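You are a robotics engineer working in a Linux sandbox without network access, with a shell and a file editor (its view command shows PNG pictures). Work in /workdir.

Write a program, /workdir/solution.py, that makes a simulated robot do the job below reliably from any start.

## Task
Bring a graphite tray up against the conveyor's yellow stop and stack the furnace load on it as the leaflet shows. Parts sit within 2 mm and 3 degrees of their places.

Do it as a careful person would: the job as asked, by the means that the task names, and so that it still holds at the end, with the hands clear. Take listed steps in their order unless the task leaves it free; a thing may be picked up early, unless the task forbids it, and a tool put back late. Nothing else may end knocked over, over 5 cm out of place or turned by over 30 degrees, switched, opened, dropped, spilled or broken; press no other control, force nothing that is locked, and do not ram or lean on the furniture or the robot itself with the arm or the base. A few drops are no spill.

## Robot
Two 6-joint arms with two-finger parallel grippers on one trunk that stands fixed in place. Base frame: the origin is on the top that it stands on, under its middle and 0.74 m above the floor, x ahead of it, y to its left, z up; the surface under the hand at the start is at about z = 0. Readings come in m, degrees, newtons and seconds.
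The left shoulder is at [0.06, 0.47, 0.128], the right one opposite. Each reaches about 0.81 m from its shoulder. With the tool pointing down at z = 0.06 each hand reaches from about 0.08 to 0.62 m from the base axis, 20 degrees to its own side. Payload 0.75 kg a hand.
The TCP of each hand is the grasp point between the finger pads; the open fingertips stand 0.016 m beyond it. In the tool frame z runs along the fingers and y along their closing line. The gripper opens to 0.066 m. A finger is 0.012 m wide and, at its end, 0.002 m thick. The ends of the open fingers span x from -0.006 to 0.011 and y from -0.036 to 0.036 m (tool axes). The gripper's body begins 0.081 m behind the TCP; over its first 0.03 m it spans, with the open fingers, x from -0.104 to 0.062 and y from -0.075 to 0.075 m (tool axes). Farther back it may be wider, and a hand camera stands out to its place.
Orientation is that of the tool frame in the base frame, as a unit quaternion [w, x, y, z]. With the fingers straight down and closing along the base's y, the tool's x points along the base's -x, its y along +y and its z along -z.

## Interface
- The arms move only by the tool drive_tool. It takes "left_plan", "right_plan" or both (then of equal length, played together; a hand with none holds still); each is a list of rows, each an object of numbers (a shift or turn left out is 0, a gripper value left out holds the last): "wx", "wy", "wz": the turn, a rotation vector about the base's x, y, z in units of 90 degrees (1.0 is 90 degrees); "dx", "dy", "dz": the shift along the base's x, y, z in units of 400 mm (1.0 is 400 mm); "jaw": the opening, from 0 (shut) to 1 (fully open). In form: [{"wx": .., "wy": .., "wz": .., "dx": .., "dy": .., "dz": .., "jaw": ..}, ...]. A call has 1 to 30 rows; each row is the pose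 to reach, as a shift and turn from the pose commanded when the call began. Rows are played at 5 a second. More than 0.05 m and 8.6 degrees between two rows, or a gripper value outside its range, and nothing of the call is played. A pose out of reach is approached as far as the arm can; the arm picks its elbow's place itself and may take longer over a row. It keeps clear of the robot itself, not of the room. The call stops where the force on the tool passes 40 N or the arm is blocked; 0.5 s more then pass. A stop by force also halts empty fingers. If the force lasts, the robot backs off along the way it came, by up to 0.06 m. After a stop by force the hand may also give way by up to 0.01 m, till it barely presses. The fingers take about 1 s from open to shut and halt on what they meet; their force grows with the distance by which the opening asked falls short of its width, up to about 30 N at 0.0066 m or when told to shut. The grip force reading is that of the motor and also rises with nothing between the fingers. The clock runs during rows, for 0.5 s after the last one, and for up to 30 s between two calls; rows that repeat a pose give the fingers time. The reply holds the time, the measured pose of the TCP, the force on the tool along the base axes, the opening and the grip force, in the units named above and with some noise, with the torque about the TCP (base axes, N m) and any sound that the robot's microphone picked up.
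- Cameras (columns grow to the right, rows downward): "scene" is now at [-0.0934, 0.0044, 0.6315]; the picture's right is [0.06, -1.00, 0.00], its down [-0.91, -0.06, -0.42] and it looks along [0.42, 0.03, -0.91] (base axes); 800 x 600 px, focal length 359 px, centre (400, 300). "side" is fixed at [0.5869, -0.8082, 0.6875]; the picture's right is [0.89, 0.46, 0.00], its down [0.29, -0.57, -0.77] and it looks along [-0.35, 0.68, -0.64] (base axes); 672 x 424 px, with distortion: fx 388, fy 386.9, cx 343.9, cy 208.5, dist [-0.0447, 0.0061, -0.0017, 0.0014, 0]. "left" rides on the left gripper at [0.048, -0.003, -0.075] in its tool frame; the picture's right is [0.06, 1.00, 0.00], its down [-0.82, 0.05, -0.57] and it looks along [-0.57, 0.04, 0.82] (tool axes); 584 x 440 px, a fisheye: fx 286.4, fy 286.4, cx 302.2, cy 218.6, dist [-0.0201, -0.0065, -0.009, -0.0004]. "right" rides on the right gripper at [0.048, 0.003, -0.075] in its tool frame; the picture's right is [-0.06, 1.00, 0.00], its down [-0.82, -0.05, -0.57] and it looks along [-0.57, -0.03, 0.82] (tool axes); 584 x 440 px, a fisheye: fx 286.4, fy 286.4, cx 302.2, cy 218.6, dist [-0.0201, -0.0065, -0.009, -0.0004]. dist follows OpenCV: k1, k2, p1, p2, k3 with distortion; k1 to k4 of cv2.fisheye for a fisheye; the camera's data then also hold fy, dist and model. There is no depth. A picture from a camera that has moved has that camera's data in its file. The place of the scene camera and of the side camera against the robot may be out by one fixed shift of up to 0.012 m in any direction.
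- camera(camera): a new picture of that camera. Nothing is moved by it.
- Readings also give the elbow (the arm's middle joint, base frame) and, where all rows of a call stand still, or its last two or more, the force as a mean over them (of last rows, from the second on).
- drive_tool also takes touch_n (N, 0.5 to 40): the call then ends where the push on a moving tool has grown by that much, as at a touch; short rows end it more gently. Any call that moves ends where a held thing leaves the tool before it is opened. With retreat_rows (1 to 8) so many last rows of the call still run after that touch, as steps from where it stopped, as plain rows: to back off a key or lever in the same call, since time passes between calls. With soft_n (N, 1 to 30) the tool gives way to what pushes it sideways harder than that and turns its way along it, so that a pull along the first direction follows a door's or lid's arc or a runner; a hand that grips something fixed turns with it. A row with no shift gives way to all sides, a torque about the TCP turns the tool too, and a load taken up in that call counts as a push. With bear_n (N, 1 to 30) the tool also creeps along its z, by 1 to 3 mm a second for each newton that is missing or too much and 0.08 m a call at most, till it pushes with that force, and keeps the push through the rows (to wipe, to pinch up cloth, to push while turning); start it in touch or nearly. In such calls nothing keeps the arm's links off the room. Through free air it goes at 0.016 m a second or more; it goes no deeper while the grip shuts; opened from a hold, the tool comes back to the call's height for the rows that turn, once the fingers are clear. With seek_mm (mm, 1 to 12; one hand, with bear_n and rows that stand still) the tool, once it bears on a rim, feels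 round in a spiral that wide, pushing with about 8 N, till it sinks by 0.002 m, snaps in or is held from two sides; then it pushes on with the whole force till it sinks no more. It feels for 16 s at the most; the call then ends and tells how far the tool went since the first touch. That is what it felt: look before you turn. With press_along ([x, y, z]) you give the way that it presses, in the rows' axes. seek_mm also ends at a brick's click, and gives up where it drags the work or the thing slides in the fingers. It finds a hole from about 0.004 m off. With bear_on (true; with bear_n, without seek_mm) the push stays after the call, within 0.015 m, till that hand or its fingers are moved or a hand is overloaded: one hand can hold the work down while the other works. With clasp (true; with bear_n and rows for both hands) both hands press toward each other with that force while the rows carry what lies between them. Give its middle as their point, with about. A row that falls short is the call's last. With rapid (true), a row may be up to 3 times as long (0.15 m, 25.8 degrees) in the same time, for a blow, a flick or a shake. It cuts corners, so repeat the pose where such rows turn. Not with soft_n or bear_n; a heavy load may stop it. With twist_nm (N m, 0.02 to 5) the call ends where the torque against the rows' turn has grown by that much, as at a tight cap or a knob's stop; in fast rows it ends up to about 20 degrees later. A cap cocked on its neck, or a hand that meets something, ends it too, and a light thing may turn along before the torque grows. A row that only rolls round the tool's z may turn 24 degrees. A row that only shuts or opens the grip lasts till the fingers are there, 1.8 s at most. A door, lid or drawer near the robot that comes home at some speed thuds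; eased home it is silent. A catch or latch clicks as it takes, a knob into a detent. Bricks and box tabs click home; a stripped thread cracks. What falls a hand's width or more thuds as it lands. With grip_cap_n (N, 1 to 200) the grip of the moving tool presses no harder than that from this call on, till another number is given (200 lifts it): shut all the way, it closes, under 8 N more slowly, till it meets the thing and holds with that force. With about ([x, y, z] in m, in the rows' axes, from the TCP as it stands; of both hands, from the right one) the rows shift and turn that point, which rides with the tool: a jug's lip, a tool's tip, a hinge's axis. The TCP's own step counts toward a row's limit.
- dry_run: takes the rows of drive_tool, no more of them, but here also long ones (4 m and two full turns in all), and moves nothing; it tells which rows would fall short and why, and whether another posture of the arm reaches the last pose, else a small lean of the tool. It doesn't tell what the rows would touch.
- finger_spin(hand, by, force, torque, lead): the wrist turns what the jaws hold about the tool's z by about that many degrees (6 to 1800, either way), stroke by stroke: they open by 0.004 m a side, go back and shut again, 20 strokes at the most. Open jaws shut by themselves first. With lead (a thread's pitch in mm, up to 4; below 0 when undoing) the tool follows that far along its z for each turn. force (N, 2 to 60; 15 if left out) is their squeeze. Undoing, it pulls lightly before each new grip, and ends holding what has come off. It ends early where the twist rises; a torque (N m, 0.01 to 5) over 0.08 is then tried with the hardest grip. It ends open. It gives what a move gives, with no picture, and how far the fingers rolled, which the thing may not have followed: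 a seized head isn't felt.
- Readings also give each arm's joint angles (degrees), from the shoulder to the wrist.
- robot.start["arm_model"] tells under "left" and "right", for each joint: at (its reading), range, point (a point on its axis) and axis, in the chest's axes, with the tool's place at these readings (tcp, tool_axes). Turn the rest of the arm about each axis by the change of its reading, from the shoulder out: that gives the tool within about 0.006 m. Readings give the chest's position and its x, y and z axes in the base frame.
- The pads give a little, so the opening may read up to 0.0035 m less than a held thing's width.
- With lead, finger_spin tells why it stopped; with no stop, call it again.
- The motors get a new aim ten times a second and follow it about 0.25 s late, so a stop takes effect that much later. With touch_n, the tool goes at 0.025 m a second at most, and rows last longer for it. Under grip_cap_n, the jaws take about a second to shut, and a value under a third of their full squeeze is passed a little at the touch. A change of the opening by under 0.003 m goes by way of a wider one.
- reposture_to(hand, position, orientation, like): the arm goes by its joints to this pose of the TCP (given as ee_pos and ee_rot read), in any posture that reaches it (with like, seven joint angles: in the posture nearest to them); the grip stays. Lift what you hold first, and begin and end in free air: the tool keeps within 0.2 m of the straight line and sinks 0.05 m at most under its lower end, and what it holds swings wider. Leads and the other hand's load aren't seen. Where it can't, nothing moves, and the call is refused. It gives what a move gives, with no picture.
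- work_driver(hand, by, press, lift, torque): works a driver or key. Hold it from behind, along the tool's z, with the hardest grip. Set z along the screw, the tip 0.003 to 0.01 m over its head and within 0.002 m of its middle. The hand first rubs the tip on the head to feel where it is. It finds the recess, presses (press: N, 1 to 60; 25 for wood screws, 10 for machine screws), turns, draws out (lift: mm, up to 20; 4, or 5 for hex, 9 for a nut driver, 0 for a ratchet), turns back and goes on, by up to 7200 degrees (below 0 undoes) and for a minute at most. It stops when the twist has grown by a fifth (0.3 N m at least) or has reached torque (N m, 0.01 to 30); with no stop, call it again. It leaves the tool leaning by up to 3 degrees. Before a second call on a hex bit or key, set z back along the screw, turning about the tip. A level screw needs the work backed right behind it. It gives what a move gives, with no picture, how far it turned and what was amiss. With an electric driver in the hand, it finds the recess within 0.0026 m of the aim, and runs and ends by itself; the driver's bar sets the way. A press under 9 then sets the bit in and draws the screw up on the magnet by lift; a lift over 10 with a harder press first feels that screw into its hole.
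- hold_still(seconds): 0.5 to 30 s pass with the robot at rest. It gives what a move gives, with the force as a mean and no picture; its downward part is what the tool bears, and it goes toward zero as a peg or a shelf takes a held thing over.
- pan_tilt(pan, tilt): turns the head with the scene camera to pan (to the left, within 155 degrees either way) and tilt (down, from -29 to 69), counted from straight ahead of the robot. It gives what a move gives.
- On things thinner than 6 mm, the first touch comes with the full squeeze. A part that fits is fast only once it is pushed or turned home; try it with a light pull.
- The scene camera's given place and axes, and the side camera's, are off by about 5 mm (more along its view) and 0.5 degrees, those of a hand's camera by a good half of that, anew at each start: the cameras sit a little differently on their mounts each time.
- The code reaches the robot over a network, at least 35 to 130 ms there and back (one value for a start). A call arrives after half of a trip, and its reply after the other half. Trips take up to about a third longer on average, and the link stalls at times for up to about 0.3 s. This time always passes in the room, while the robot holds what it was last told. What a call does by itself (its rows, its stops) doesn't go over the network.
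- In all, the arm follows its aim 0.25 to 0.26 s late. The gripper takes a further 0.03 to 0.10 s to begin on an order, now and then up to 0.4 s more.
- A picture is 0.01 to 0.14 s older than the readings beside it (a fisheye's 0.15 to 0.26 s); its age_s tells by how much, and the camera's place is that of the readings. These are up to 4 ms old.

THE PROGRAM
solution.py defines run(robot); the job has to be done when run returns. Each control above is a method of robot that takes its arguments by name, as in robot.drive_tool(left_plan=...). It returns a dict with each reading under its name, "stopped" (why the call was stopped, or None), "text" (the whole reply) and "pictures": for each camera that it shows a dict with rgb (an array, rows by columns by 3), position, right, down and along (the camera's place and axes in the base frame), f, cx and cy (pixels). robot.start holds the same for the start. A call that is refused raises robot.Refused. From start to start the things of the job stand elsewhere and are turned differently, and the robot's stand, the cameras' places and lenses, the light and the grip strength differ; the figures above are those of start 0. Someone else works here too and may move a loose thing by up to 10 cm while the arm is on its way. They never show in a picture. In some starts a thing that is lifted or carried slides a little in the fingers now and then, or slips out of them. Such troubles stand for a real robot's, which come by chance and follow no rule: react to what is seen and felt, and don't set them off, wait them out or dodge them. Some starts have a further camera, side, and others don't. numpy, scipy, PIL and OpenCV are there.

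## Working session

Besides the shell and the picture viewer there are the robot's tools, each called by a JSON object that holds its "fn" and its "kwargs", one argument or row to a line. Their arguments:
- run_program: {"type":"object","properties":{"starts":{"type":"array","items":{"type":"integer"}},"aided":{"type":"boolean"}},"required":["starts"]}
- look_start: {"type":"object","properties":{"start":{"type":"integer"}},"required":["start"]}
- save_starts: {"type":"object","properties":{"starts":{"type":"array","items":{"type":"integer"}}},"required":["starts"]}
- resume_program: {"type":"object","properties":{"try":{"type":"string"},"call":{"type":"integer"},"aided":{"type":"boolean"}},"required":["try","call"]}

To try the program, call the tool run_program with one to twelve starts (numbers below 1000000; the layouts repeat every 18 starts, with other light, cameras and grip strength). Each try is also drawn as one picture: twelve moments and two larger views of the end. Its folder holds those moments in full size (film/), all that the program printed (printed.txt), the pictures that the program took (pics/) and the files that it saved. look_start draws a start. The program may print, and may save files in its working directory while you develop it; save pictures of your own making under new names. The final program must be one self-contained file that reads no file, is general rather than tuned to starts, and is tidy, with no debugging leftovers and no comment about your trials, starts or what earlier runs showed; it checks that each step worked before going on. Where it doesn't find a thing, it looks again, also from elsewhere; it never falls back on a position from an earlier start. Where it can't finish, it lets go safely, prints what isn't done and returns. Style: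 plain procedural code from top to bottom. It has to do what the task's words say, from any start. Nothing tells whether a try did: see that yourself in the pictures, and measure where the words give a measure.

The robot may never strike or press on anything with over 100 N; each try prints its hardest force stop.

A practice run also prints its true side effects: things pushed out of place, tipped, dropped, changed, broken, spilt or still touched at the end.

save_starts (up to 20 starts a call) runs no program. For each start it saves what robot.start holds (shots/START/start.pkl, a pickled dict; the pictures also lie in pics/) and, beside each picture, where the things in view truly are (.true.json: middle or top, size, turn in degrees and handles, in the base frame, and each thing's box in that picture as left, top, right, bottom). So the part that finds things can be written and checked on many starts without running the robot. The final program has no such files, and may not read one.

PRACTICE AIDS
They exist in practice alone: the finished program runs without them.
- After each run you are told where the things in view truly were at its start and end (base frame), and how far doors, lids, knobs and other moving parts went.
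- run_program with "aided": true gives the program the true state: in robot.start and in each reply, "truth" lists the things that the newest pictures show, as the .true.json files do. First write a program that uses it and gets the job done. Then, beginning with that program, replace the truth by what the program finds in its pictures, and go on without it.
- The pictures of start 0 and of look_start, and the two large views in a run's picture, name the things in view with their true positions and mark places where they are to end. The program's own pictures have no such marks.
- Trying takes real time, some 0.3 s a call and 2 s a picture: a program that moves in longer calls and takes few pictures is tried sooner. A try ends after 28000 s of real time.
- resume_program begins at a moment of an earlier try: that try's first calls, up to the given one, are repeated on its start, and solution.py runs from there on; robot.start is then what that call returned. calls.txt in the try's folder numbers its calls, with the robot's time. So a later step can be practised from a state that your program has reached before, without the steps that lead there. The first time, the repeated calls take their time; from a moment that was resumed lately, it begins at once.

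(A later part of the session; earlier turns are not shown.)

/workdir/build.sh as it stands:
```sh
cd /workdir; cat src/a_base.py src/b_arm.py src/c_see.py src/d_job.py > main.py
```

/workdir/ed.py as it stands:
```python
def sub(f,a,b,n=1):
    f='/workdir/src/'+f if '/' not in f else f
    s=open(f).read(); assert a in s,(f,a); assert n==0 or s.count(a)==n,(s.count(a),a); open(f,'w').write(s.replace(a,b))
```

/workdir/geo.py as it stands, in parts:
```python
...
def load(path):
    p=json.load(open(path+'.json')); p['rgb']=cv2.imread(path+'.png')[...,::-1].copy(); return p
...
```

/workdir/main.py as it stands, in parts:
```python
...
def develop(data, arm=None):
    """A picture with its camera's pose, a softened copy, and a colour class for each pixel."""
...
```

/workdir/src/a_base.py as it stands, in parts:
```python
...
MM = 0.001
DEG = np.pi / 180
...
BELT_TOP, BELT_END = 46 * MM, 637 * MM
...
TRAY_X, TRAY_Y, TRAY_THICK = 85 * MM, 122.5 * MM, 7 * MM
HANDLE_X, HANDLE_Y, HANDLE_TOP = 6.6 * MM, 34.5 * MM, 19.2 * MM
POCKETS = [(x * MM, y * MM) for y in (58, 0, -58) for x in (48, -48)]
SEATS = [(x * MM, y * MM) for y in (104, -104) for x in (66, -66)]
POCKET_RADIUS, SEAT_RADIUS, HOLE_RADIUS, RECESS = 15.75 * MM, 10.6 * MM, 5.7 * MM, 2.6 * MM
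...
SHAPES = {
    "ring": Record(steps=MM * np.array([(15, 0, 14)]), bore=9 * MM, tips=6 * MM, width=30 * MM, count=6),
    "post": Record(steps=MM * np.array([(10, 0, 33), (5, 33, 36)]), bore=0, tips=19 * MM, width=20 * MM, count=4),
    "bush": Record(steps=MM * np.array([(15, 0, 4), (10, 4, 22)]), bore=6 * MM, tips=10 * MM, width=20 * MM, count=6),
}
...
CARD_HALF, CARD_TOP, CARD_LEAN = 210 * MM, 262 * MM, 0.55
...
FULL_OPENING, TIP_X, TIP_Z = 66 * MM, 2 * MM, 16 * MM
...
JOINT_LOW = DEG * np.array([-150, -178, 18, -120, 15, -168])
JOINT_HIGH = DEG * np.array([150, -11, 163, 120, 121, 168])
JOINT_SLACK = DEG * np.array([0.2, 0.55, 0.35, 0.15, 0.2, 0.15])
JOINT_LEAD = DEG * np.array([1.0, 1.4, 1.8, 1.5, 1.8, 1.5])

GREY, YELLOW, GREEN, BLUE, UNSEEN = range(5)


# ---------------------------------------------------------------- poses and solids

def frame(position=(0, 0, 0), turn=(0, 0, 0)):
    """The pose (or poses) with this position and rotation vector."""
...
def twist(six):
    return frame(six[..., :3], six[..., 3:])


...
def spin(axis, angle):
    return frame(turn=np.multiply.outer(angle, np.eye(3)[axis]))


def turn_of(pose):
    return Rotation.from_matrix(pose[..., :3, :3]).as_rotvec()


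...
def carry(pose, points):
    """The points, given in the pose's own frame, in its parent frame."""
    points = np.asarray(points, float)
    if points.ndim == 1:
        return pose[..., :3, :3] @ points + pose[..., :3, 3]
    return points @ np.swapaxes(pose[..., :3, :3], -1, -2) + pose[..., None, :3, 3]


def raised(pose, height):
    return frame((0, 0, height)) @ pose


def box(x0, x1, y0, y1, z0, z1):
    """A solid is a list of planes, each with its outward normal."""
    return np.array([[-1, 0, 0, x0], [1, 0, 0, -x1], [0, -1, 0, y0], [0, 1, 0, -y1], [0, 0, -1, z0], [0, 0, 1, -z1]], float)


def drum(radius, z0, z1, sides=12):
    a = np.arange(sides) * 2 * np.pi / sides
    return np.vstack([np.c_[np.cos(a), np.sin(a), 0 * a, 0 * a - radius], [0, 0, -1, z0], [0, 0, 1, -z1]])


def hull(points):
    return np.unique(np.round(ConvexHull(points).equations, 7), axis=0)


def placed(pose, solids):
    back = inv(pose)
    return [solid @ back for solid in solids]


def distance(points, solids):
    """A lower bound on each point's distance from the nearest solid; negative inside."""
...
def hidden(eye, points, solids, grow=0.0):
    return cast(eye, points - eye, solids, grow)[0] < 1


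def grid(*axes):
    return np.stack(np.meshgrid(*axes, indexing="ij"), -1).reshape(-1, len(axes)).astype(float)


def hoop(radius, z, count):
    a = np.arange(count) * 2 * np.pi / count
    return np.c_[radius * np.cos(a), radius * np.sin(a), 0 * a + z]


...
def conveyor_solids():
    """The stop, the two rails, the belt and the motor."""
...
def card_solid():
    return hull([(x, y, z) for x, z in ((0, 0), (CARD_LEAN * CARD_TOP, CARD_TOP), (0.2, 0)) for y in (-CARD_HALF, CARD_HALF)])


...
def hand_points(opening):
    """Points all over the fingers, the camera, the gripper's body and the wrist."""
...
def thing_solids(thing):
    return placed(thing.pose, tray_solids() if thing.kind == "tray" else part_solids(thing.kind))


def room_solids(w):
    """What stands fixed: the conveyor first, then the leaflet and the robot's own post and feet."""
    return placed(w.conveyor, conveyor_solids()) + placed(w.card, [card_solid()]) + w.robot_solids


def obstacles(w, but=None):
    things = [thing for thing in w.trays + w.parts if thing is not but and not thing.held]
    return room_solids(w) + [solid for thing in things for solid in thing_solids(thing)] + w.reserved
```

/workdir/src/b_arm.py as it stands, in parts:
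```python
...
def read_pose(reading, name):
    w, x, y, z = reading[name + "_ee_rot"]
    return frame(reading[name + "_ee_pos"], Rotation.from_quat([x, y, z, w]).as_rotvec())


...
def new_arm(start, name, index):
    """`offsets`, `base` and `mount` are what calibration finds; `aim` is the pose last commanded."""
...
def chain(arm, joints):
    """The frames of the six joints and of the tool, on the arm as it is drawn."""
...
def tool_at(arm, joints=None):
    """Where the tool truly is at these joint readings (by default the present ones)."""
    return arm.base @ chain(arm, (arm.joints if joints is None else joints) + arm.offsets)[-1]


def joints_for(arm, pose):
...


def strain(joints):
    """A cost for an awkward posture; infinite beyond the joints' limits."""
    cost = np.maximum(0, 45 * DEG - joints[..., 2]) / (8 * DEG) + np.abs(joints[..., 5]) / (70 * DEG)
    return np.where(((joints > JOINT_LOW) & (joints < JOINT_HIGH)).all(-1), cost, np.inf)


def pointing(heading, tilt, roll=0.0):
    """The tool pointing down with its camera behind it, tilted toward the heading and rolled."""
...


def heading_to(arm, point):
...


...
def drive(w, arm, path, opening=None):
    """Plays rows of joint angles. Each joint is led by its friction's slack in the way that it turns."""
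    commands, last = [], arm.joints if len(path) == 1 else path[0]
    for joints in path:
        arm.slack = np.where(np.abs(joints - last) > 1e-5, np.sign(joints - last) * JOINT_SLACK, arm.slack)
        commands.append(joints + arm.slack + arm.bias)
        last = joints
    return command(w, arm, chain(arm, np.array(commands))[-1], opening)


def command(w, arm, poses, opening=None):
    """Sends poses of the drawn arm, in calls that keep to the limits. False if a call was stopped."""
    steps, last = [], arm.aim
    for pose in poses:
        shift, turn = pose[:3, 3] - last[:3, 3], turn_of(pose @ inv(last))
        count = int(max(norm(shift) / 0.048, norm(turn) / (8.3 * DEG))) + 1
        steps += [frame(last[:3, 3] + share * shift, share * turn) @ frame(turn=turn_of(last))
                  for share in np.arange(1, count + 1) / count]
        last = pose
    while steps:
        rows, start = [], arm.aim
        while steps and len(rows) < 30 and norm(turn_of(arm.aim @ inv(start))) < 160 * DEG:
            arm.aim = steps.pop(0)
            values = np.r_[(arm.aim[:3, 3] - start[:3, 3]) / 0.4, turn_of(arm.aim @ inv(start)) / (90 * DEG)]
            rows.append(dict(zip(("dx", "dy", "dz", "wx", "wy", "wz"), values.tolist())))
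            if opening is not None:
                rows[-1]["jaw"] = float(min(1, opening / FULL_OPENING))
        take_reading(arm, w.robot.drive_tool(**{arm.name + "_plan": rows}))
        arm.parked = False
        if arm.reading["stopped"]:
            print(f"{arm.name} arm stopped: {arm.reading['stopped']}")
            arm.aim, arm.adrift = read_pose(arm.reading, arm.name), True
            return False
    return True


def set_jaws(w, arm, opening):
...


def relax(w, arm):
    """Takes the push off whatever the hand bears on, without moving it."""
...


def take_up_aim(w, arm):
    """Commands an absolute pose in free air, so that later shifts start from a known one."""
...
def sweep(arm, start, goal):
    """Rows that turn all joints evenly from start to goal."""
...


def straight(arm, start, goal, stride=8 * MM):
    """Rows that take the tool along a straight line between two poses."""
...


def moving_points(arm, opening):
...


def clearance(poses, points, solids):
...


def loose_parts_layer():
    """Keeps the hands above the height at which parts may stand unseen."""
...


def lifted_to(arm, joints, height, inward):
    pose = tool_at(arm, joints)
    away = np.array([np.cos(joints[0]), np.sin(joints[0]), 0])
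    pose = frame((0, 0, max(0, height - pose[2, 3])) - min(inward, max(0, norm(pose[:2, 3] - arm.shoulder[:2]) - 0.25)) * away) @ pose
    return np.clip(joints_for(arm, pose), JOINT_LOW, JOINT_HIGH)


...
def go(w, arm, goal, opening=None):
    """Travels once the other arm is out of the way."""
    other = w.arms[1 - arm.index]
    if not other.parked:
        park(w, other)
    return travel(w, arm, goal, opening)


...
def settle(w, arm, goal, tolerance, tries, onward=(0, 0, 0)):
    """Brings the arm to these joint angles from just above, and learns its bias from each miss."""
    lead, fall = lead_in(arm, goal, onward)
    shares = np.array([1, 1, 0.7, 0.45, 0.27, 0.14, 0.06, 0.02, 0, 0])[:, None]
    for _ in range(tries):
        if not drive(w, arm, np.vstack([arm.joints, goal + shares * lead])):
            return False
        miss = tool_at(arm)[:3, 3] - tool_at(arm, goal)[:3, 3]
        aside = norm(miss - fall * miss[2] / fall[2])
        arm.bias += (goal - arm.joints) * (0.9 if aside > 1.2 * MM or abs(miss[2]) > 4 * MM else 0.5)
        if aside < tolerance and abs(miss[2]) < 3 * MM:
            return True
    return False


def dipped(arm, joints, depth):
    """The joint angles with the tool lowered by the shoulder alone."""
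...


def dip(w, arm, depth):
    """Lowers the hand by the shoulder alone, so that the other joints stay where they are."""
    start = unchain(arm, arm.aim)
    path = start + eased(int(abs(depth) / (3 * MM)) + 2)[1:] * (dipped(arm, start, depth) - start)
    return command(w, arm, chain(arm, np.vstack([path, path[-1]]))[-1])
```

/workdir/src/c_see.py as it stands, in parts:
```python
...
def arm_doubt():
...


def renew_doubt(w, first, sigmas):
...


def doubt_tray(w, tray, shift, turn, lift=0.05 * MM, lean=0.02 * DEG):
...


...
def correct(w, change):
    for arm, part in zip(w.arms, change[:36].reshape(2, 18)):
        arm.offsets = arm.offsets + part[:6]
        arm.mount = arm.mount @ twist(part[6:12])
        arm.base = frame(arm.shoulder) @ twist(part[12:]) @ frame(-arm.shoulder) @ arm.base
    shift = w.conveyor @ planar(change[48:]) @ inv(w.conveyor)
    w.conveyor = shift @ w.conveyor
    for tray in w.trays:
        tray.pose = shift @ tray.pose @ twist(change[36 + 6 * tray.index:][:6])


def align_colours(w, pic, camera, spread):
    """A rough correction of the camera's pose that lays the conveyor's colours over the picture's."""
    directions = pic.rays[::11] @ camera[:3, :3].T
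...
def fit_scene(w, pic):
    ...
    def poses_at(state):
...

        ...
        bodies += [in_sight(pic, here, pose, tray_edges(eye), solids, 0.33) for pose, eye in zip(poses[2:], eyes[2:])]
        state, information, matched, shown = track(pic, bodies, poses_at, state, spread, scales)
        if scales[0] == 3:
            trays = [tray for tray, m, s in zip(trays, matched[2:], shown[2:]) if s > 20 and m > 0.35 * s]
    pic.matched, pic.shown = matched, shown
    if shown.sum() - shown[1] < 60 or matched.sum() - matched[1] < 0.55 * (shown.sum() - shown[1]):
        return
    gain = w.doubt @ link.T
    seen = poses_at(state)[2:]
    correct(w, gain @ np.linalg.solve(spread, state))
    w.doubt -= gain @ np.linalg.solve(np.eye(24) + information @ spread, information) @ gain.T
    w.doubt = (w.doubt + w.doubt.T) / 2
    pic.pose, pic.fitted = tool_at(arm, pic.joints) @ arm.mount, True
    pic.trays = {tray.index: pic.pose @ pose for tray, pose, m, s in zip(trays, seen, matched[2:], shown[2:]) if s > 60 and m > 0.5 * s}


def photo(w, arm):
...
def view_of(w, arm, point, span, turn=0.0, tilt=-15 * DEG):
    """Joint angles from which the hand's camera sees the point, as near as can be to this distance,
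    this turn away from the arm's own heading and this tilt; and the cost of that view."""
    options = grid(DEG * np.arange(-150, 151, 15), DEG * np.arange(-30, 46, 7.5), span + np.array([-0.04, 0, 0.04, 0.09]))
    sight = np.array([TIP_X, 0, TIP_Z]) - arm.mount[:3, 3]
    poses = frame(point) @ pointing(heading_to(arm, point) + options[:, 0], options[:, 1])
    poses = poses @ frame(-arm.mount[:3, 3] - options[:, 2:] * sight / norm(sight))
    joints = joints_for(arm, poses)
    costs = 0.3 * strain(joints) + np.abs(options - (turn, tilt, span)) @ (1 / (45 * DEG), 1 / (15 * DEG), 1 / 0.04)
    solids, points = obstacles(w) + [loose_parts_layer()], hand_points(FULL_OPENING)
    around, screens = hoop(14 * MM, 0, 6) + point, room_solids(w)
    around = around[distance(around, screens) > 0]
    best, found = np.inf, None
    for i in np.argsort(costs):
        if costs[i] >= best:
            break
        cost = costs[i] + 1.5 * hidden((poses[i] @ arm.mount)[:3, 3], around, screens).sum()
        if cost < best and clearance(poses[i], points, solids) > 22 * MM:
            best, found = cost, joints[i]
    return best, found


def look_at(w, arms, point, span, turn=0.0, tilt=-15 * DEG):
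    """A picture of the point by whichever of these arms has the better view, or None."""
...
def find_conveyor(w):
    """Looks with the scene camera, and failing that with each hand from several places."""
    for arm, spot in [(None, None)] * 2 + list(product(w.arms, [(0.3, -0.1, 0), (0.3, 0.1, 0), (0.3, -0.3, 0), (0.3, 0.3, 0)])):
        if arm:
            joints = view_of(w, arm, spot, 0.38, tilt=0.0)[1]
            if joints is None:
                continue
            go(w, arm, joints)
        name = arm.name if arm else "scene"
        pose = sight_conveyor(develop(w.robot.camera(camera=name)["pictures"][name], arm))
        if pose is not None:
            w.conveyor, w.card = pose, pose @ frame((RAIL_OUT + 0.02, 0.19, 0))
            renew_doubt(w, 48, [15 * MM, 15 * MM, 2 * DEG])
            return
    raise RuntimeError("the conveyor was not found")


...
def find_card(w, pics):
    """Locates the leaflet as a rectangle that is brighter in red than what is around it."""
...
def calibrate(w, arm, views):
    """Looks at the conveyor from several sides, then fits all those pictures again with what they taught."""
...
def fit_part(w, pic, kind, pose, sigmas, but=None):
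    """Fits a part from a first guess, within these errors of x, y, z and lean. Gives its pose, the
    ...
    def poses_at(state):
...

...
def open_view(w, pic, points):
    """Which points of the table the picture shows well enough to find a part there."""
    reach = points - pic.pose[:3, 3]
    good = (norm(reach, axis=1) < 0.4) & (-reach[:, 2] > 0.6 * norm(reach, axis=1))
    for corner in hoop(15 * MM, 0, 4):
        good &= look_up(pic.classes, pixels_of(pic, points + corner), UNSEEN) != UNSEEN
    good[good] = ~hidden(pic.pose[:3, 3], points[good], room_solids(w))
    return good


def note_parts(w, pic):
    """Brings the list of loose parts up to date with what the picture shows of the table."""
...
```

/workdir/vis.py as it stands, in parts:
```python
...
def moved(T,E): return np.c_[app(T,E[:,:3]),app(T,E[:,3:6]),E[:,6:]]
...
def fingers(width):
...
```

View /workdir/tmp/m.png

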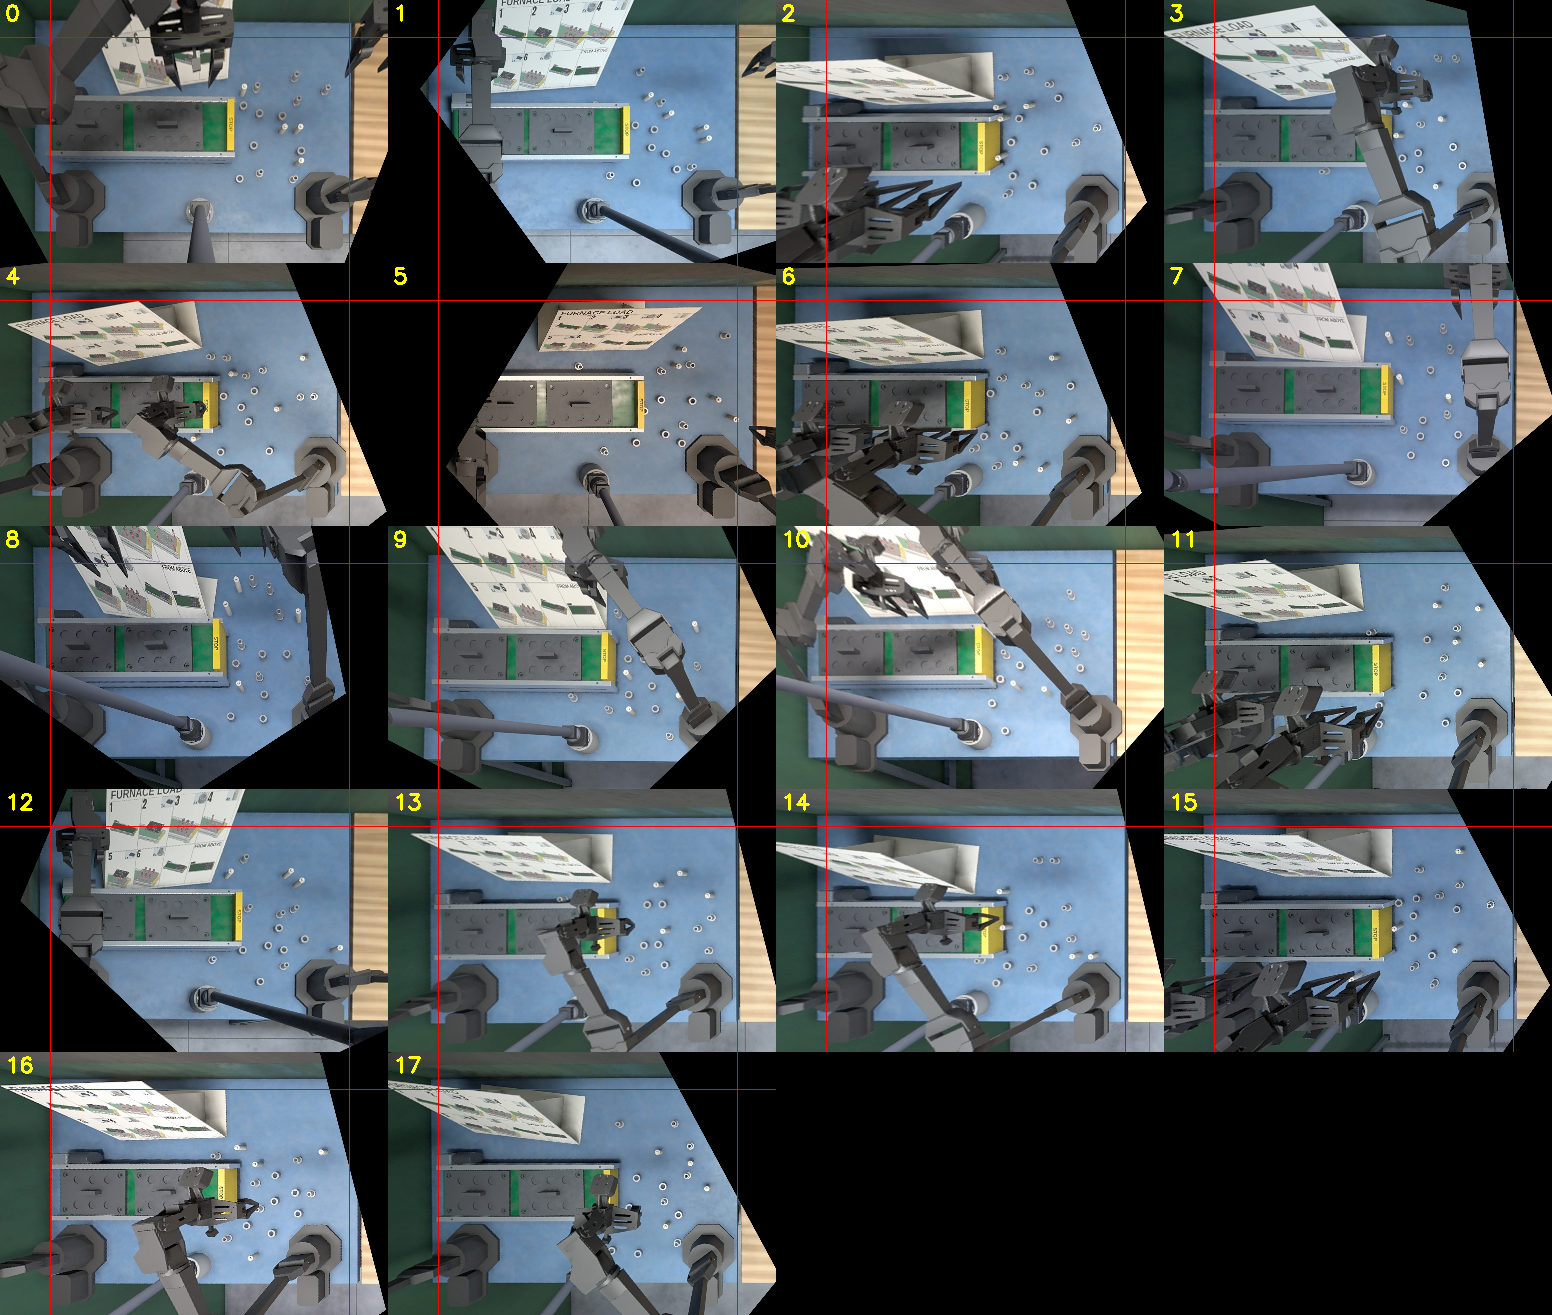

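```bash
cd /workdir; python - <<'E'
from ed import sub
sub('a_base.py','''JOINT_LEAD = DEG * np.array([1.0, 1.4, 1.8, 1.5, 1.8, 1.5])
''','''JOINT_LEAD = DEG * np.array([1.0, 1.4, 1.8, 1.5, 1.8, 1.5])
TILTS = DEG * np.arange(-20, 31, 5)
HOVER = 50 * MM

# The bench stands in a corner: no part of an arm goes farther ahead or to the left than this.
LIMIT_AHEAD, LIMIT_LEFT = 0.72, 0.585
''')
sub('a_base.py','''    return hull([(x, y, z) for x, z in ((0, 0), (CARD_LEAN * CARD_TOP, CARD_TOP), (0.2, 0)) for y in (-CARD_HALF, CARD_HALF)])
''','''    card = hull([(x, y, z) for x, z in ((0, 0), (CARD_LEAN * CARD_TOP, CARD_TOP), (0.2, 0)) for y in (-CARD_HALF, CARD_HALF)])
    return card - (0, 0, 0, 5 * MM)
''')
sub('a_base.py','''    """What stands fixed: the conveyor first, then the leaflet and the robot's own post and feet."""
    return placed(w.conveyor, conveyor_solids()) + placed(w.card, [card_solid()]) + w.robot_solids
''','''    """What stands fixed: the conveyor, the leaflet, the walls, and the robot's own mast and feet."""
    return placed(w.conveyor, conveyor_solids()) + placed(w.card, [card_solid()]) + w.fixtures
''')
sub('b_arm.py','''def strain(joints):
    """A cost for an awkward posture; infinite beyond the joints' limits."""
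    cost = np.maximum(0, 45 * DEG - joints[..., 2]) / (8 * DEG) + np.abs(joints[..., 5]) / (70 * DEG)
    return np.where(((joints > JOINT_LOW) & (joints < JOINT_HIGH)).all(-1), cost, np.inf)
''','''def elbow_clear(arm, joints):
    """Whether the back of the elbow, which sticks out behind a folded arm, stays off the wall."""
    corners = carry(chain(arm, joints)[1], grid([0.294], (-0.045, 0.045), [0.089]))
    return corners[..., 1].max(-1) < LIMIT_LEFT


def strain(arm, joints):
    """A cost for an awkward posture; infinite for one that the arm cannot take."""
    cost = np.maximum(0, 45 * DEG - joints[..., 2]) / (8 * DEG) + np.abs(joints[..., 5]) / (70 * DEG)
    return np.where(((joints > JOINT_LOW) & (joints < JOINT_HIGH)).all(-1) & elbow_clear(arm, joints), cost, np.inf)
''')
sub('c_see.py','0.3 * strain(joints)','0.3 * strain(arm, joints)')
s=open('src/b_arm.py').read()
a=s.index('def lifted_to'); b=s.index('def go(')
s=s[:a]+'''def lifted_to(arm, joints, height, radius):
    """The joint angles with the tool at least this high and, if given, this far from the shoulder."""
    pose = tool_at(arm, joints)
    out = np.r_[pose[:2, 3] - arm.shoulder[:2], 0]
    shift = (0, 0, max(0, height - pose[2, 3])) + out * ((radius or norm(out)) / norm(out) - 1)
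    return np.clip(joints_for(arm, frame(shift) @ pose), JOINT_LOW, JOINT_HIGH)


def travel(w, arm, goal, opening=None):
    """Goes to these joint angles by the lowest way that keeps clear of everything."""
    if arm.adrift and tool_at(arm)[2, 3] > 0.1 and not arm.holds:
        take_up_aim(w, arm)
    points, solids = moving_points(arm, max(arm.opening, opening or 0)), obstacles(w) + [loose_parts_layer()]
    ends = tool_at(arm, np.array([arm.joints, goal]))
    room_at_ends = clearance(ends, points, solids)
    best, way = -np.inf, None
    for radius, height in product((None, 0.42, 0.32), (0, 0.085, 0.11, 0.135, 0.16, 0.2, 0.25)):
        stations = [arm.joints, lifted_to(arm, arm.joints, height, radius), lifted_to(arm, goal, height, radius), goal]
        path = np.vstack([sweep(arm, a, b)[1:] for a, b in zip(stations, stations[1:]) if np.abs(a - b).max() > 1e-4] + [goal])
        poses = tool_at(arm, np.vstack([path, (path[1:] + path[:-1]) / 2]))
        from_ends = norm(poses[:, None, :3, 3] - ends[:, :3, 3], axis=2)
        wanted = np.minimum(15 * MM, (room_at_ends - 2 * MM + 0.15 * from_ends).min(1))
        spare = (clearance(poses, points, solids) - wanted).min() - (not elbow_clear(arm, path).all())
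        if spare > best:
            best, way = spare, path
        if spare >= 0:
            break
    if best < -10 * MM:
        raise Setback(f"the {arm.name} arm has no clear way")
    drive(w, arm, np.vstack([arm.joints, way]), opening)


def park(w, arm):
    """Draws the arm back over its own side of the table."""
    spot = (arm.shoulder[0] + 0.28, arm.shoulder[1], 0.22)
    travel(w, arm, joints_for(arm, frame(spot) @ pointing(0.0, 0.0)), None if arm.holds else FULL_OPENING)
    arm.parked = True


'''+s[b:]
s=s.replace("    return travel(w, arm, goal, opening)\n","    travel(w, arm, goal, opening)\n")
s=s.replace("    return command(w, arm, chain(arm, np.array(commands))[-1], opening)\n","    command(w, arm, chain(arm, np.array(commands))[-1], opening)\n")
s=s.replace("in calls that keep to the limits. False if a call was stopped.","in calls that keep to the limits.")
s=s.replace('''            print(f"{arm.name} arm stopped: {arm.reading['stopped']}")
            arm.aim, arm.adrift = read_pose(arm.reading, arm.name), True
            return False
    return True
''','''            arm.aim, arm.adrift = read_pose(arm.reading, arm.name), True
            raise Setback(f"the {arm.name} arm was stopped ({arm.reading['stopped']})")
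''')
s=s.replace('''        if not drive(w, arm, np.vstack([arm.joints, goal + shares * lead])):
            return False
''','''        drive(w, arm, np.vstack([arm.joints, goal + shares * lead]))
''')
s=s.replace("    return command(w, arm, chain(arm, np.vstack([path, path[-1]]))[-1])","    command(w, arm, chain(arm, np.vstack([path, path[-1]]))[-1])")
open('src/b_arm.py','w').write(s)
sub('a_base.py','''GREY, YELLOW, GREEN, BLUE, UNSEEN = range(5)
''','''GREY, YELLOW, GREEN, BLUE, UNSEEN = range(5)


class Setback(Exception):
    """A step that did not work out."""
''')
sub('c_see.py','RuntimeError','Setback',0)
sub('c_see.py','''    good[good] = ~hidden(pic.pose[:3, 3], points[good], room_solids(w))
''','''    good[good] = ~hidden(pic.pose[:3, 3], points[good], room_solids(w))
    if pic.arm.holds:
        good[good] = ~hidden(pic.pose[:3, 3], points[good], thing_solids(pic.arm.holds), 8 * MM)
''')
sub('c_see.py','''        tray.pose = shift @ tray.pose @ twist(change[36 + 6 * tray.index:][:6])
''','''        tray.pose = shift @ tray.pose @ twist(change[36 + 6 * tray.index:][:6])
    for part in w.parts:
        if part.place:
            part.pose = part.place.tray.pose @ part.place.seat
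''')
sub('c_see.py','''    seen = poses_at(state)[2:]
''','''    conveyor, _, *seen = poses_at(state)
''')
sub('c_see.py','''    pic.trays = {tray.index: pic.pose @ pose''','''    pic.conveyor = pic.pose @ conveyor
    pic.trays = {tray.index: pic.pose @ pose''')
E
cat > src/d_job.py <<'E'
# ---------------------------------------------------------------- choosing grips

def cheapest(arm, poses, costs, points, solids, limit=np.inf):
    """Which of these tool poses costs least, with its strain and any tight squeeze on the way in."""
    ways = poses[:, None] @ frame(np.outer((0, 0.2, 0.55, 1), (0, 0, -HOVER)))
    costs = costs + strain(arm, joints_for(arm, ways[:, [0, -1]])).max(1)
    solids = [solid for solid in solids if distance(poses[::50, :3, 3], [solid]).min() < 0.2]
    order, found = np.argsort(costs), None
    for batch in np.split(order, np.arange(8, len(order), 48)):
        if costs[batch[0]] >= limit:
            break
        room = clearance(ways[batch], points, solids).min(1)
        total = np.where(room > 0.8 * MM, costs[batch] + (np.maximum(0, 6 * MM - room) / (2 * MM)) ** 2, np.inf)
        if total.min() < limit:
            limit, found = total.min(), batch[np.argmin(total)]
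    return (np.inf, None) if found is None else (limit, poses[found])


def gripping(kind, heading, tilt, roll=0.0, shift=0.0):
    """The tool's pose in a grip on a part that stands at the origin."""
    return raised(pointing(heading, tilt, roll), SHAPES[kind].tips) @ frame(np.multiply.outer(shift, (1, 0, 0)) - (TIP_X, 0, TIP_Z))


def plan_grip(w, arm, part, tilt_costs, limit=np.inf):
    """The best grip on a part, given what each tilt costs afterwards: its cost, pose and opening."""
    heading, tilt, roll, shift = grid(np.arange(24) * 15 * DEG, np.arange(len(TILTS)), DEG * np.arange(-20, 21, 10), (-2 * MM, 0, 2 * MM)).T
    tilt = tilt.astype(int)
    poses = frame(part.pose[:3, 3], turn_of(w.conveyor)) @ gripping(part.kind, heading, TILTS[tilt], roll, shift)
    costs = tilt_costs[tilt] + np.abs(TILTS[tilt]) / (20 * DEG) + np.abs(roll) / (5 * DEG) + np.abs(shift) / (2 * MM)
    solids, best = obstacles(w) + [box(-1, 1, -1, 1, -1, -2 * MM)], (np.inf, None, None)
    for play in (16 * MM, 11 * MM, 7 * MM):
        opening = SHAPES[part.kind].width + play
        cost, pose = cheapest(arm, poses, costs, hand_points(opening), solids, min(limit, best[0]))
        if pose is not None:
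            best = cost, pose, opening
    return best


def plan_release(w, arm, kind, grip, target):
    """The best tool pose in which to set a part down on the target with this grip, and its cost."""
    poses = target @ spin(2, np.arange(48) * 7.5 * DEG) @ inv(grip)
    solids = [solid for solid in obstacles(w) if distance([carry(target, (0, 0, -2 * MM))], [solid])[0] > 0]
    return cheapest(arm, poses, 0, hand_points(SHAPES[kind].width + 14 * MM), solids + [box(-1, 1, -1, 1, -1, -2 * MM)])


def release_costs(w, arm, kind, target):
    return np.array([plan_release(w, arm, kind, inv(gripping(kind, 0.0, tilt)), target)[0] for tilt in TILTS])


def best_grip(w, parts, tilt_costs, weights):
    """The cheapest of all grips on these parts by either arm: its cost, the arm and the part."""
    best = (np.inf, None, None)
    choices = [(weight + 0.5 * arm.parked, arm, part) for arm in w.arms for part, weight in zip(parts, weights)]
    for weight, arm, part in sorted(choices, key=lambda c: c[0] + 5 * norm(c[2].pose[:3, 3] - c[1].shoulder)):
        if norm(part.pose[:3, 3] - arm.shoulder) < 0.75:
            cost = weight + plan_grip(w, arm, part, tilt_costs[arm.index], best[0] - weight)[0]
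            if cost < best[0]:
                best = cost, arm, part
    return best


def free_spot(w, arm, taker):
    """A clear spot of the table where the arm can set its part down and the taker can fetch it."""
    spots = grid(np.arange(0.07, 0.5, 0.01), np.arange(-0.45, 0.3, 0.01), [0])
    room = distance(spots + (0, 0, 0.01), obstacles(w))
    reach = np.array([norm(spots[:, :2] - other.shoulder[:2], axis=1) for other in (arm, taker)])
    costs = np.maximum(0, 0.06 - room) / 0.01 + np.maximum(0, np.abs(reach - 0.38) - 0.1).sum(0) / 0.03
    costs += norm(spots[:, :2] - arm.holds.pose[:2, 3], axis=1)
    options = [(cost + plan_release(w, arm, arm.holds.kind, arm.grip, frame(spot))[0], tuple(spot))
               for cost, spot in zip(np.sort(costs)[:60:4], spots[np.argsort(costs)[:60:4]])]
    cost, spot = min(options)
    if np.isinf(cost):
        raise Setback("there is no free spot on the table")
    return frame(spot)


# ---------------------------------------------------------------- picking up and setting down

def backed_off(pose, by=HOVER):
    return pose @ frame((0, 0, -by))


def descend(w, arm, pose):
    """Comes in to this pose along the tool's axis."""
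    start = backed_off(pose, 0.7 * HOVER)
    settle(w, arm, joints_for(arm, start), MM, 2, pose[:3, 2])
    drive(w, arm, straight(arm, start, backed_off(pose, 2 * MM), 5 * MM))
    miss = tool_at(arm)[:3, 3] - pose[:3, 3]
    if norm(miss[:2]) > 4 * MM or miss[2] > 9 * MM:
        raise Setback(f"the {arm.name} hand did not get to its grip")
    if miss[2] > 1.5 * MM:
        dip(w, arm, miss[2] - 0.5 * MM)


def close_on(w, arm, thing, width):
    """Shuts the jaws, which bring the thing between them into line, and checks what they hold."""
    set_jaws(w, arm, 0)
    if not width - 5 * MM < arm.opening < width + 2 * MM:
        set_jaws(w, arm, max(arm.opening, width) + 10 * MM)
        raise Setback(f"the {arm.name} hand missed the {thing.kind}")
    grip = inv(tool_at(arm)) @ thing.pose
    pivot = frame((TIP_X, 0, TIP_Z))
    grip = pivot @ spin(0, -np.arcsin(grip[1, 2])) @ inv(pivot) @ grip
    grip[1, 3] = 0
    arm.holds, arm.grip, thing.held = thing, grip, True


def let_go(w, arm, opening):
    thing, arm.holds, arm.grip = arm.holds, None, None
    thing.held = False
    set_jaws(w, arm, opening)


def withdraw(w, arm):
    """Draws the hand straight back, edging away from anything that it or its load would graze."""
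    here, points, solids = tool_at(arm), moving_points(arm, arm.opening), obstacles(w)
    sides = frame(np.vstack([(0, 0, 0), hoop(4 * MM, 2 * MM, 8)])[:9 if arm.holds else 1]) @ here
    room = clearance(sides[:, None] @ frame(np.outer((0.2, 0.5, 0.75, 1), (0, 0, -HOVER))), points, solids).min(1)
    side = sides[np.argmax(np.minimum(room, 4 * MM))]
    drive(w, arm, np.vstack([straight(arm, here, side), straight(arm, side, backed_off(side))]))


def measure_grip(w, arm, pic):
    """Finds from a picture how the held part sits in the fingers."""
    part = arm.holds
    fit = fit_part(w, pic, part.kind, part.pose, [1.5 * MM, 1.5 * MM, 1.5 * MM, 2 * DEG])
    if fit.match > 0.45:
        arm.grip, part.pose = inv(tool_at(arm)) @ fit.pose, fit.pose
    return fit


def pick(w, arm, part, tilt_costs):
    """Picks a part up after a close look, for it may have been moved."""
    for looks in range(4):
        _, pose, opening = plan_grip(w, arm, part, tilt_costs)
        if pose is None:
            raise Setback(f"there is no grip on the {part.kind}")
        move = inv(tool_at(arm)) @ backed_off(pose)
        if looks and norm(move[:3, 3]) < 20 * MM and norm(turn_of(move)) < 8 * DEG:
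            break
        go(w, arm, joints_for(arm, backed_off(pose)), FULL_OPENING if not looks else None)
        arm.bias += 0.6 * (joints_for(arm, backed_off(pose)) - arm.joints)
        note_parts(w, photo(w, arm))
        if not any(part is other for other in w.parts):
            raise Setback(f"the {part.kind} is no longer where it was")
    set_jaws(w, arm, opening)
    descend(w, arm, pose)
    close_on(w, arm, part, SHAPES[part.kind].width)
    withdraw(w, arm)
    measure_grip(w, arm, photo(w, arm))


def lower_onto(w, arm, target, gap, tolerance):
    """Lines the held thing up this far above its target and lowers it. Gives how high it stays."""
    goal = joints_for(arm, raised(target, gap) @ inv(arm.grip))
    settle(w, arm, dipped(arm, goal, -5 * MM), tolerance, 5)
    dip(w, arm, arm.holds.pose[2, 3] - target[2, 3] + 4 * MM)
    return arm.holds.pose[2, 3] - target[2, 3]


def carry_over(w, arm, target):
    """Brings the held part above the target. Gives the turn about the upright that suits the hand."""
    pose = plan_release(w, arm, arm.holds.kind, arm.grip, target)[1]
    if pose is None:
        raise Setback(f"the {arm.holds.kind} cannot be set down as it is held")
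    goal = joints_for(arm, raised(pose, 35 * MM))
    go(w, arm, goal)
    arm.bias += 0.6 * (goal - arm.joints)
    return inv(target) @ pose @ arm.grip


def put_aside(w, arm, taker):
    part, spot = arm.holds, free_spot(w, arm, taker)
    turn = carry_over(w, arm, spot)
    measure_grip(w, arm, photo(w, arm))
    lower_onto(w, arm, spot @ turn, 0, 2 * MM)
    relax(w, arm)
    let_go(w, arm, SHAPES[part.kind].width + 14 * MM)
    part.pose, part.span, part.moves = frame(np.r_[part.pose[:2, 3], 0]), 0.3, part.moves + 1
    withdraw(w, arm)


def seat(w, arm, place):
    """Sets the held part into its pocket or seat."""
    part, tray = arm.holds, place.tray
    turn = carry_over(w, arm, tray.pose @ place.seat)
    for _ in range(5):
        doubt_tray(w, tray, 0.7 * MM, 0.2 * DEG)
        pic = photo(w, arm)
        measure_grip(w, arm, pic)
        target = pic.trays.get(tray.index, tray.pose) @ place.seat @ turn
        if lower_onto(w, arm, target, RECESS, 0.35 * MM) < RECESS / 2:
            break
        dip(w, arm, -20 * MM)
    relax(w, arm)
    let_go(w, arm, SHAPES[part.kind].width + 14 * MM)
    part.place, place.part = place, part
    withdraw(w, arm)
    check_seated(w, photo(w, arm), place)


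def check_seated(w, pic, place):
    target = pic.trays.get(place.tray.index, place.tray.pose) @ place.seat
    fit = fit_part(w, pic, place.kind, target, [MM, MM, 1.5 * MM, 3 * DEG], place.part)
    fit.error = inv(target) @ fit.pose
    return fit


def fill(w, place):
    """Takes a part to the place, or to where the arm that reaches the place can fetch it."""
    parts = [part for part in w.parts if part.kind == place.kind and not part.place]
    costs = [release_costs(w, arm, place.kind, place.tray.pose @ place.seat) for arm in w.arms]
    taker = min(w.arms, key=lambda arm: costs[arm.index].min())
    anywhere = [0 * TILTS, 0 * TILTS]
    direct, arm, part = best_grip(w, parts, costs, [2 * part.failures for part in parts])
    relayed, giver, other = best_grip(w, parts, anywhere, [2 * part.failures + 3 * part.moves for part in parts])
    if direct < relayed + costs[taker.index].min() + 3:
        pick(w, arm, part, costs[arm.index])
        seat(w, arm, place)
    elif giver:
        pick(w, giver, other, 0 * TILTS)
        put_aside(w, giver, taker)
    else:
        raise Setback(f"no {place.kind} can be gripped")


# ---------------------------------------------------------------- the trays

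def take_tray(w, arm, tray):
    """Grips a tray across the middle of its handle."""
    grip = raised(pointing(-90 * DEG, 0.0), 6 * MM) @ frame((-TIP_X, 0, -TIP_Z))
    go(w, arm, joints_for(arm, backed_off(tray.pose @ grip)), FULL_OPENING)
    doubt_tray(w, tray, 3 * MM, DEG)
    pic = photo(w, arm)
    if tray.index not in pic.trays:
        raise Setback("the tray is no longer where it was")
    set_jaws(w, arm, 2 * HANDLE_X + 18 * MM)
    descend(w, arm, pic.trays[tray.index] @ grip)
    close_on(w, arm, tray, 2 * HANDLE_X)


def hoist(w, arm, height):
    """Lifts the held tray straight up, learning on the way how far its weight bends the arm."""
    start = tool_at(arm)
    for lift in (20 * MM, height):
        goal = joints_for(arm, raised(start, lift))
        drive(w, arm, np.vstack([straight(arm, tool_at(arm), tool_at(arm, goal), 4 * MM), goal]))
        arm.bias += 0.8 * (goal - arm.joints)


def bring_to_stop(w, arm, tray):
    take_tray(w, arm, tray)
    hoist(w, arm, 25 * MM)
    photo(w, arm)
    target = w.conveyor @ frame((0, TRAY_Y + 4 * MM, BELT_TOP + TRAY_THICK))
    above = raised(target, 25 * MM) @ frame((0, 6 * MM, 0)) @ inv(arm.grip)
    drive(w, arm, straight(arm, tool_at(arm), above))
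    arm.bias += 0.6 * (joints_for(arm, above) - arm.joints)
    pic = photo(w, arm)
    target = pic.conveyor @ inv(w.conveyor) @ target
    lower_onto(w, arm, target, 0, 0.5 * MM)
    photo(w, arm)
    here = tool_at(arm)
    drive(w, arm, straight(arm, here, frame(-12 * MM * w.conveyor[:3, 1]) @ here, 2 * MM))
    photo(w, arm)
    relax(w, arm)
    let_go(w, arm, 2 * HANDLE_X + 24 * MM)
    withdraw(w, arm)
    doubt_tray(w, tray, 2 * MM, DEG, 2 * MM, DEG)
    photo(w, arm)


# ---------------------------------------------------------------- the job

def new_world(robot):
    start = robot.start
    w = Record(robot=robot, arms=[new_arm(start, "left", 0), new_arm(start, "right", 1)], trays=[], parts=[], reserved=[],
               conveyor=frame((0, 0, -1)), card=frame((0, 0, -1)), doubt=np.eye(51) * 1e-10)
    mast = hull(np.vstack([hoop(0.035, 0, 8) + end for end in ((0, 0, 0.1), (-0.12, 0, 0.6))]))
    w.fixtures = [box(LIMIT_AHEAD, 2, -2, 2, 0, 2), box(-2, 2, LIMIT_LEFT, 2, 0.06, 2), drum(0.055, 0, 0.06), drum(0.042, 0, 0.14), mast]
    for arm in w.arms:
        w.fixtures += placed(frame(arm.shoulder * (1, 1, 0)), [drum(0.105, 0, 0.02), drum(0.075, 0, 0.18)])
        renew_doubt(w, 18 * arm.index, arm_doubt())
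    return w


def get_bearings(w):
    left, right = w.arms
    for arm in w.arms:
        park(w, arm)
    find_conveyor(w)
    pics = calibrate(w, left, [(0.04, 0.28, 0, -7), (0.06, 0.21, 50, -7), (0.08, 0.21, -40, 7), (0.3, 0.24, 30, -22), (0.5, 0.24, -60, -15)])
    pics += calibrate(w, right, [(0.04, 0.28, 0, -7), (0.06, 0.21, -50, -7), (0.08, 0.21, 40, 7), (0.0, 0.19, 90, -15)])
    for arm in (right, left):
        pics.append(look_at(w, [arm], carry(w.card, (0.03, 0, 0.1)), 0.3, -heading_to(arm, w.card[:3, 3]), 22 * DEG))
        if find_card(w, [pic for pic in pics if pic and pic.fitted]):
            break


def places_on(tray, kind):
    return [Record(kind=kind, tray=tray, seat=frame(xy + (-RECESS,)), part=None) for xy in (SEATS if kind == "post" else POCKETS)]
E
sh build.sh; python -c "import main"; python - <<'E'
import json
t=json.load(open('/workdir/shots/1/pics/000_scene.true.json')); print(type(t)); print(json.dumps(t)[:1200])
E
```

```text
<class 'dict'>
{"time_s": 0.0, "things": [{"name": "pocketed graphite tray", "centre": [0.301, 0.131, 0.06], "size": [0.245, 0.17, 0.027], "yaw": -90.0, "tilt": 0, "foot_top_z": [0.046, 0.073], "handles": [[0.301, 0.131, 0.064]], "box": [265, 285, 449, 457]}, {"name": "pocketed graphite tray", "centre": [0.3, 0.398, 0.06], "size": [0.245, 0.17, 0.027], "yaw": -91.0, "tilt": 0, "foot_top_z": [0.046, 0.073], "handles": [[0.3, 0.398, 0.064]], "box": [131, 403, 346, 600]}, {"name": "thick iron ring", "centre": [0.111, -0.181, 0.007], "size": [0.03, 0.03, 0.014], "yaw": -156.0, "tilt": 0, "foot_top_z": [0.0, 0.014], "box": [550, 294, 569, 312]}, {"name": "flanged iron bush", "centre": [0.407, -0.139, 0.011], "size": [0.03, 0.03, 0.022], "yaw": -103.0, "tilt": 0, "foot_top_z": [0.0, 0.022]}, {"name": "thick iron ring", "centre":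 [0.227, -0.298, 0.007], "size": [0.03, 0.03, 0.014], "yaw": 14.0, "tilt": 0, "foot_top_z": [0.0, 0.014], "box": [526, 221, 544, 238]}, {"name": "flanged iron bush", "centre": [0.553, -0.199, 0.011], "size": [0.03, 0.03, 0.022], "yaw": -36.0, "tilt": 0, "foot_top_z": [0.0, 0.022], "box": [354, 176, 369, 193]}, {"name": "thick iron ring", "centre": [0.164, -0.341, 0.007], "size":
```

```bash
cd /workdir; cat > tmp/plan2.py <<'E'
import os; os.environ['OMP_NUM_THREADS']='1'; os.environ['OPENBLAS_NUM_THREADS']='1'
import sys; sys.path.insert(0,'/workdir')
import pickle,json,glob,time,numpy as np,main as M
np.set_printoptions(suppress=True,precision=1,linewidth=200)
def world(s):
    st=pickle.load(open(f'shots/{s}/start.pkl','rb'))
    w=M.new_world(M.Record(start=st))
    th={}
    for ss in (s,s+18):
      for f in glob.glob(f'shots/{ss}/pics/*.true.json'):
        for t in json.load(open(f))['things']: th[tuple(np.round(t['centre'][:2],2))+(t['name'],)]=t
    sh={4:.05,6:.05,10:.05,5:-.05,16:-.05}.get(s,0)
    w.conveyor=M.frame((0.3,-0.0928+sh,0))
    M.find_card(w,[M.develop(st['pictures']['scene'])]+[M.develop(pickle.load(open(f'shots/{s+18}/start.pkl','rb'))['pictures']['scene'])])
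    for t in th.values():
        k=t['name'].split()[-1]
        if k in M.SHAPES and all(np.hypot(*(p.pose[:2,3]-t['centre'][:2]))>0.01 for p in w.parts): w.parts.append(M.Record(kind=k,pose=M.frame(t['centre'][:2]+[0]),held=False,place=None,moves=0,failures=0,span=.3))
    w.trays=[M.Record(kind='tray',index=0,pose=w.conveyor@M.frame((0,M.TRAY_Y,0.053)),held=False)]
    return w
def desc(arm,pose,op):
    if pose is None: return '-'
    z=pose[:3,2]; x=pose[:3,0]
    return f'head {np.degrees(np.arctan2(-x[1],-x[0])):.0f} tilt {np.degrees(np.arcsin(x[2]))*-1:.0f} roll {np.degrees(np.arcsin(pose[2,1])):.0f} op {op*1000:.0f} q {np.degrees(M.joints_for(arm,pose)).round()}'
if __name__=='__main__':
  for s in map(int,sys.argv[1:]):
    w=world(s); t0=time.time()
    print('layout',s,'card',w.card[:2,3]*1000,np.degrees(M.turn_of(w.card))[2].round(),len(w.parts))
    for p in w.parts:
        out=[]
        for res in ([],M.placed(w.conveyor,[M.box(-M.TRAY_X,M.TRAY_X,0,2*M.TRAY_Y,0,0.115)])):
            w.reserved=res
            c,arm,_=M.best_grip(w,[p],[0*M.TILTS]*2,[0]); out.append((c,arm))
        w.reserved=[]
        if out[1][0]>2.5:
            c,arm=out[0]
            print('  ',p.kind,p.pose[:2,3]*1000,f'{c:.1f} {out[1][0]:.1f}',arm and arm.name,arm and desc(arm,*M.plan_grip(w,arm,p,0*M.TILTS)[1:]))
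    print('   time',round(time.time()-t0,1))
E
(python tmp/plan2.py 0 1 2 3 4 5 6 7 8 > tmp/o1.txt 2>&1 &  python tmp/plan2.py 9 10 11 12 13 14 15 16 17 > tmp/o2.txt 2>&1; wait); cat tmp/o1.txt tmp/o2.txt
```

```text
layout 0 card [502.   98.3] 9.0 14
   time 12.5
layout 1 card [489.1 186.8] 4.0 14
   bush [420. -14.] 7.6 inf right head -0 tilt -5 roll 10 op 36 q [ 48. -28.  37.  11.  77.  46.]
   time 31.9
layout 2 card [438.8 127.5] 3.0 14
   bush [ 548. -125.] 3.4 3.4 right head -105 tilt -20 roll 0 op 36 q [ 30. -34.  51.  16.  60. 129.]
   time 17.2
layout 3 card [495.4  98.2] 11.0 14
   time 12.7
layout 4 card [481.6 204.3] 10.0 14
   time 11.4
layout 5 card [497.5  -7.6] 1.0 14
   bush [433.  50.] 1.5 9.1 left head -0 tilt 10 roll 0 op 36 q [-51. -35.  51.   8.  68. -54.]
   bush [100. -49.] 0.8 3.6 left head -30 tilt 0 roll 0 op 36 q [-85. -39.  58.  -0.  71. -55.]
   time 18.3
layout 6 card [454.6 168.6] 5.0 14
   bush [113. -24.] 0.8 3.3 left head -30 tilt 0 roll 0 op 36 q [-84. -44.  66.  -0.  68. -54.]
   time 18.7
layout 7 card [461.4 221.4] -4.0 14
   time 8.3
layout 8 card [483.6 173.3] -3.0 14
   time 8.0
layout 9 card [457.2 145.7] 2.0 14
   time 15.0
layout 10 card [508.9 233.4] 1.0 14
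   time 13.7
layout 11 card [488.6 202.8] 6.0 14
   bush [426. -37.] 2.8 9.9 right head -0 tilt 0 roll 0 op 36 q [ 50. -27.  36.   0.  82.  50.]
   time 18.7
layout 12 card [445.6 175.8] 6.0 14
   time 12.3
layout 13 card [481.9 111.7] -1.0 14
   ring [98. 11.] 1.2 7.6 right head 30 tilt -10 roll 0 op 46 q [ 82. -42.  64.   8.  74.  49.]
   bush [422. 100.] 1.8 4.7 left head -0 tilt 0 roll 0 op 36 q [-45. -40.  59.  -0.  71. -45.]
   time 22.1
layout 14 card [464.6 255.9] -6.0 14
   time 13.1
layout 15 card [501.6 100.4] -0.0 14
   time 10.6
layout 16 card [503.6 101.1] 2.0 14
   bush [436. -77.] 0.8 7.1 right head 15 tilt 0 roll 0 op 36 q [ 46. -34.  48.   0.  76.  31.]
   time 14.1
layout 17 card [515.  246.2] -6.0 14
   time 8.8
```

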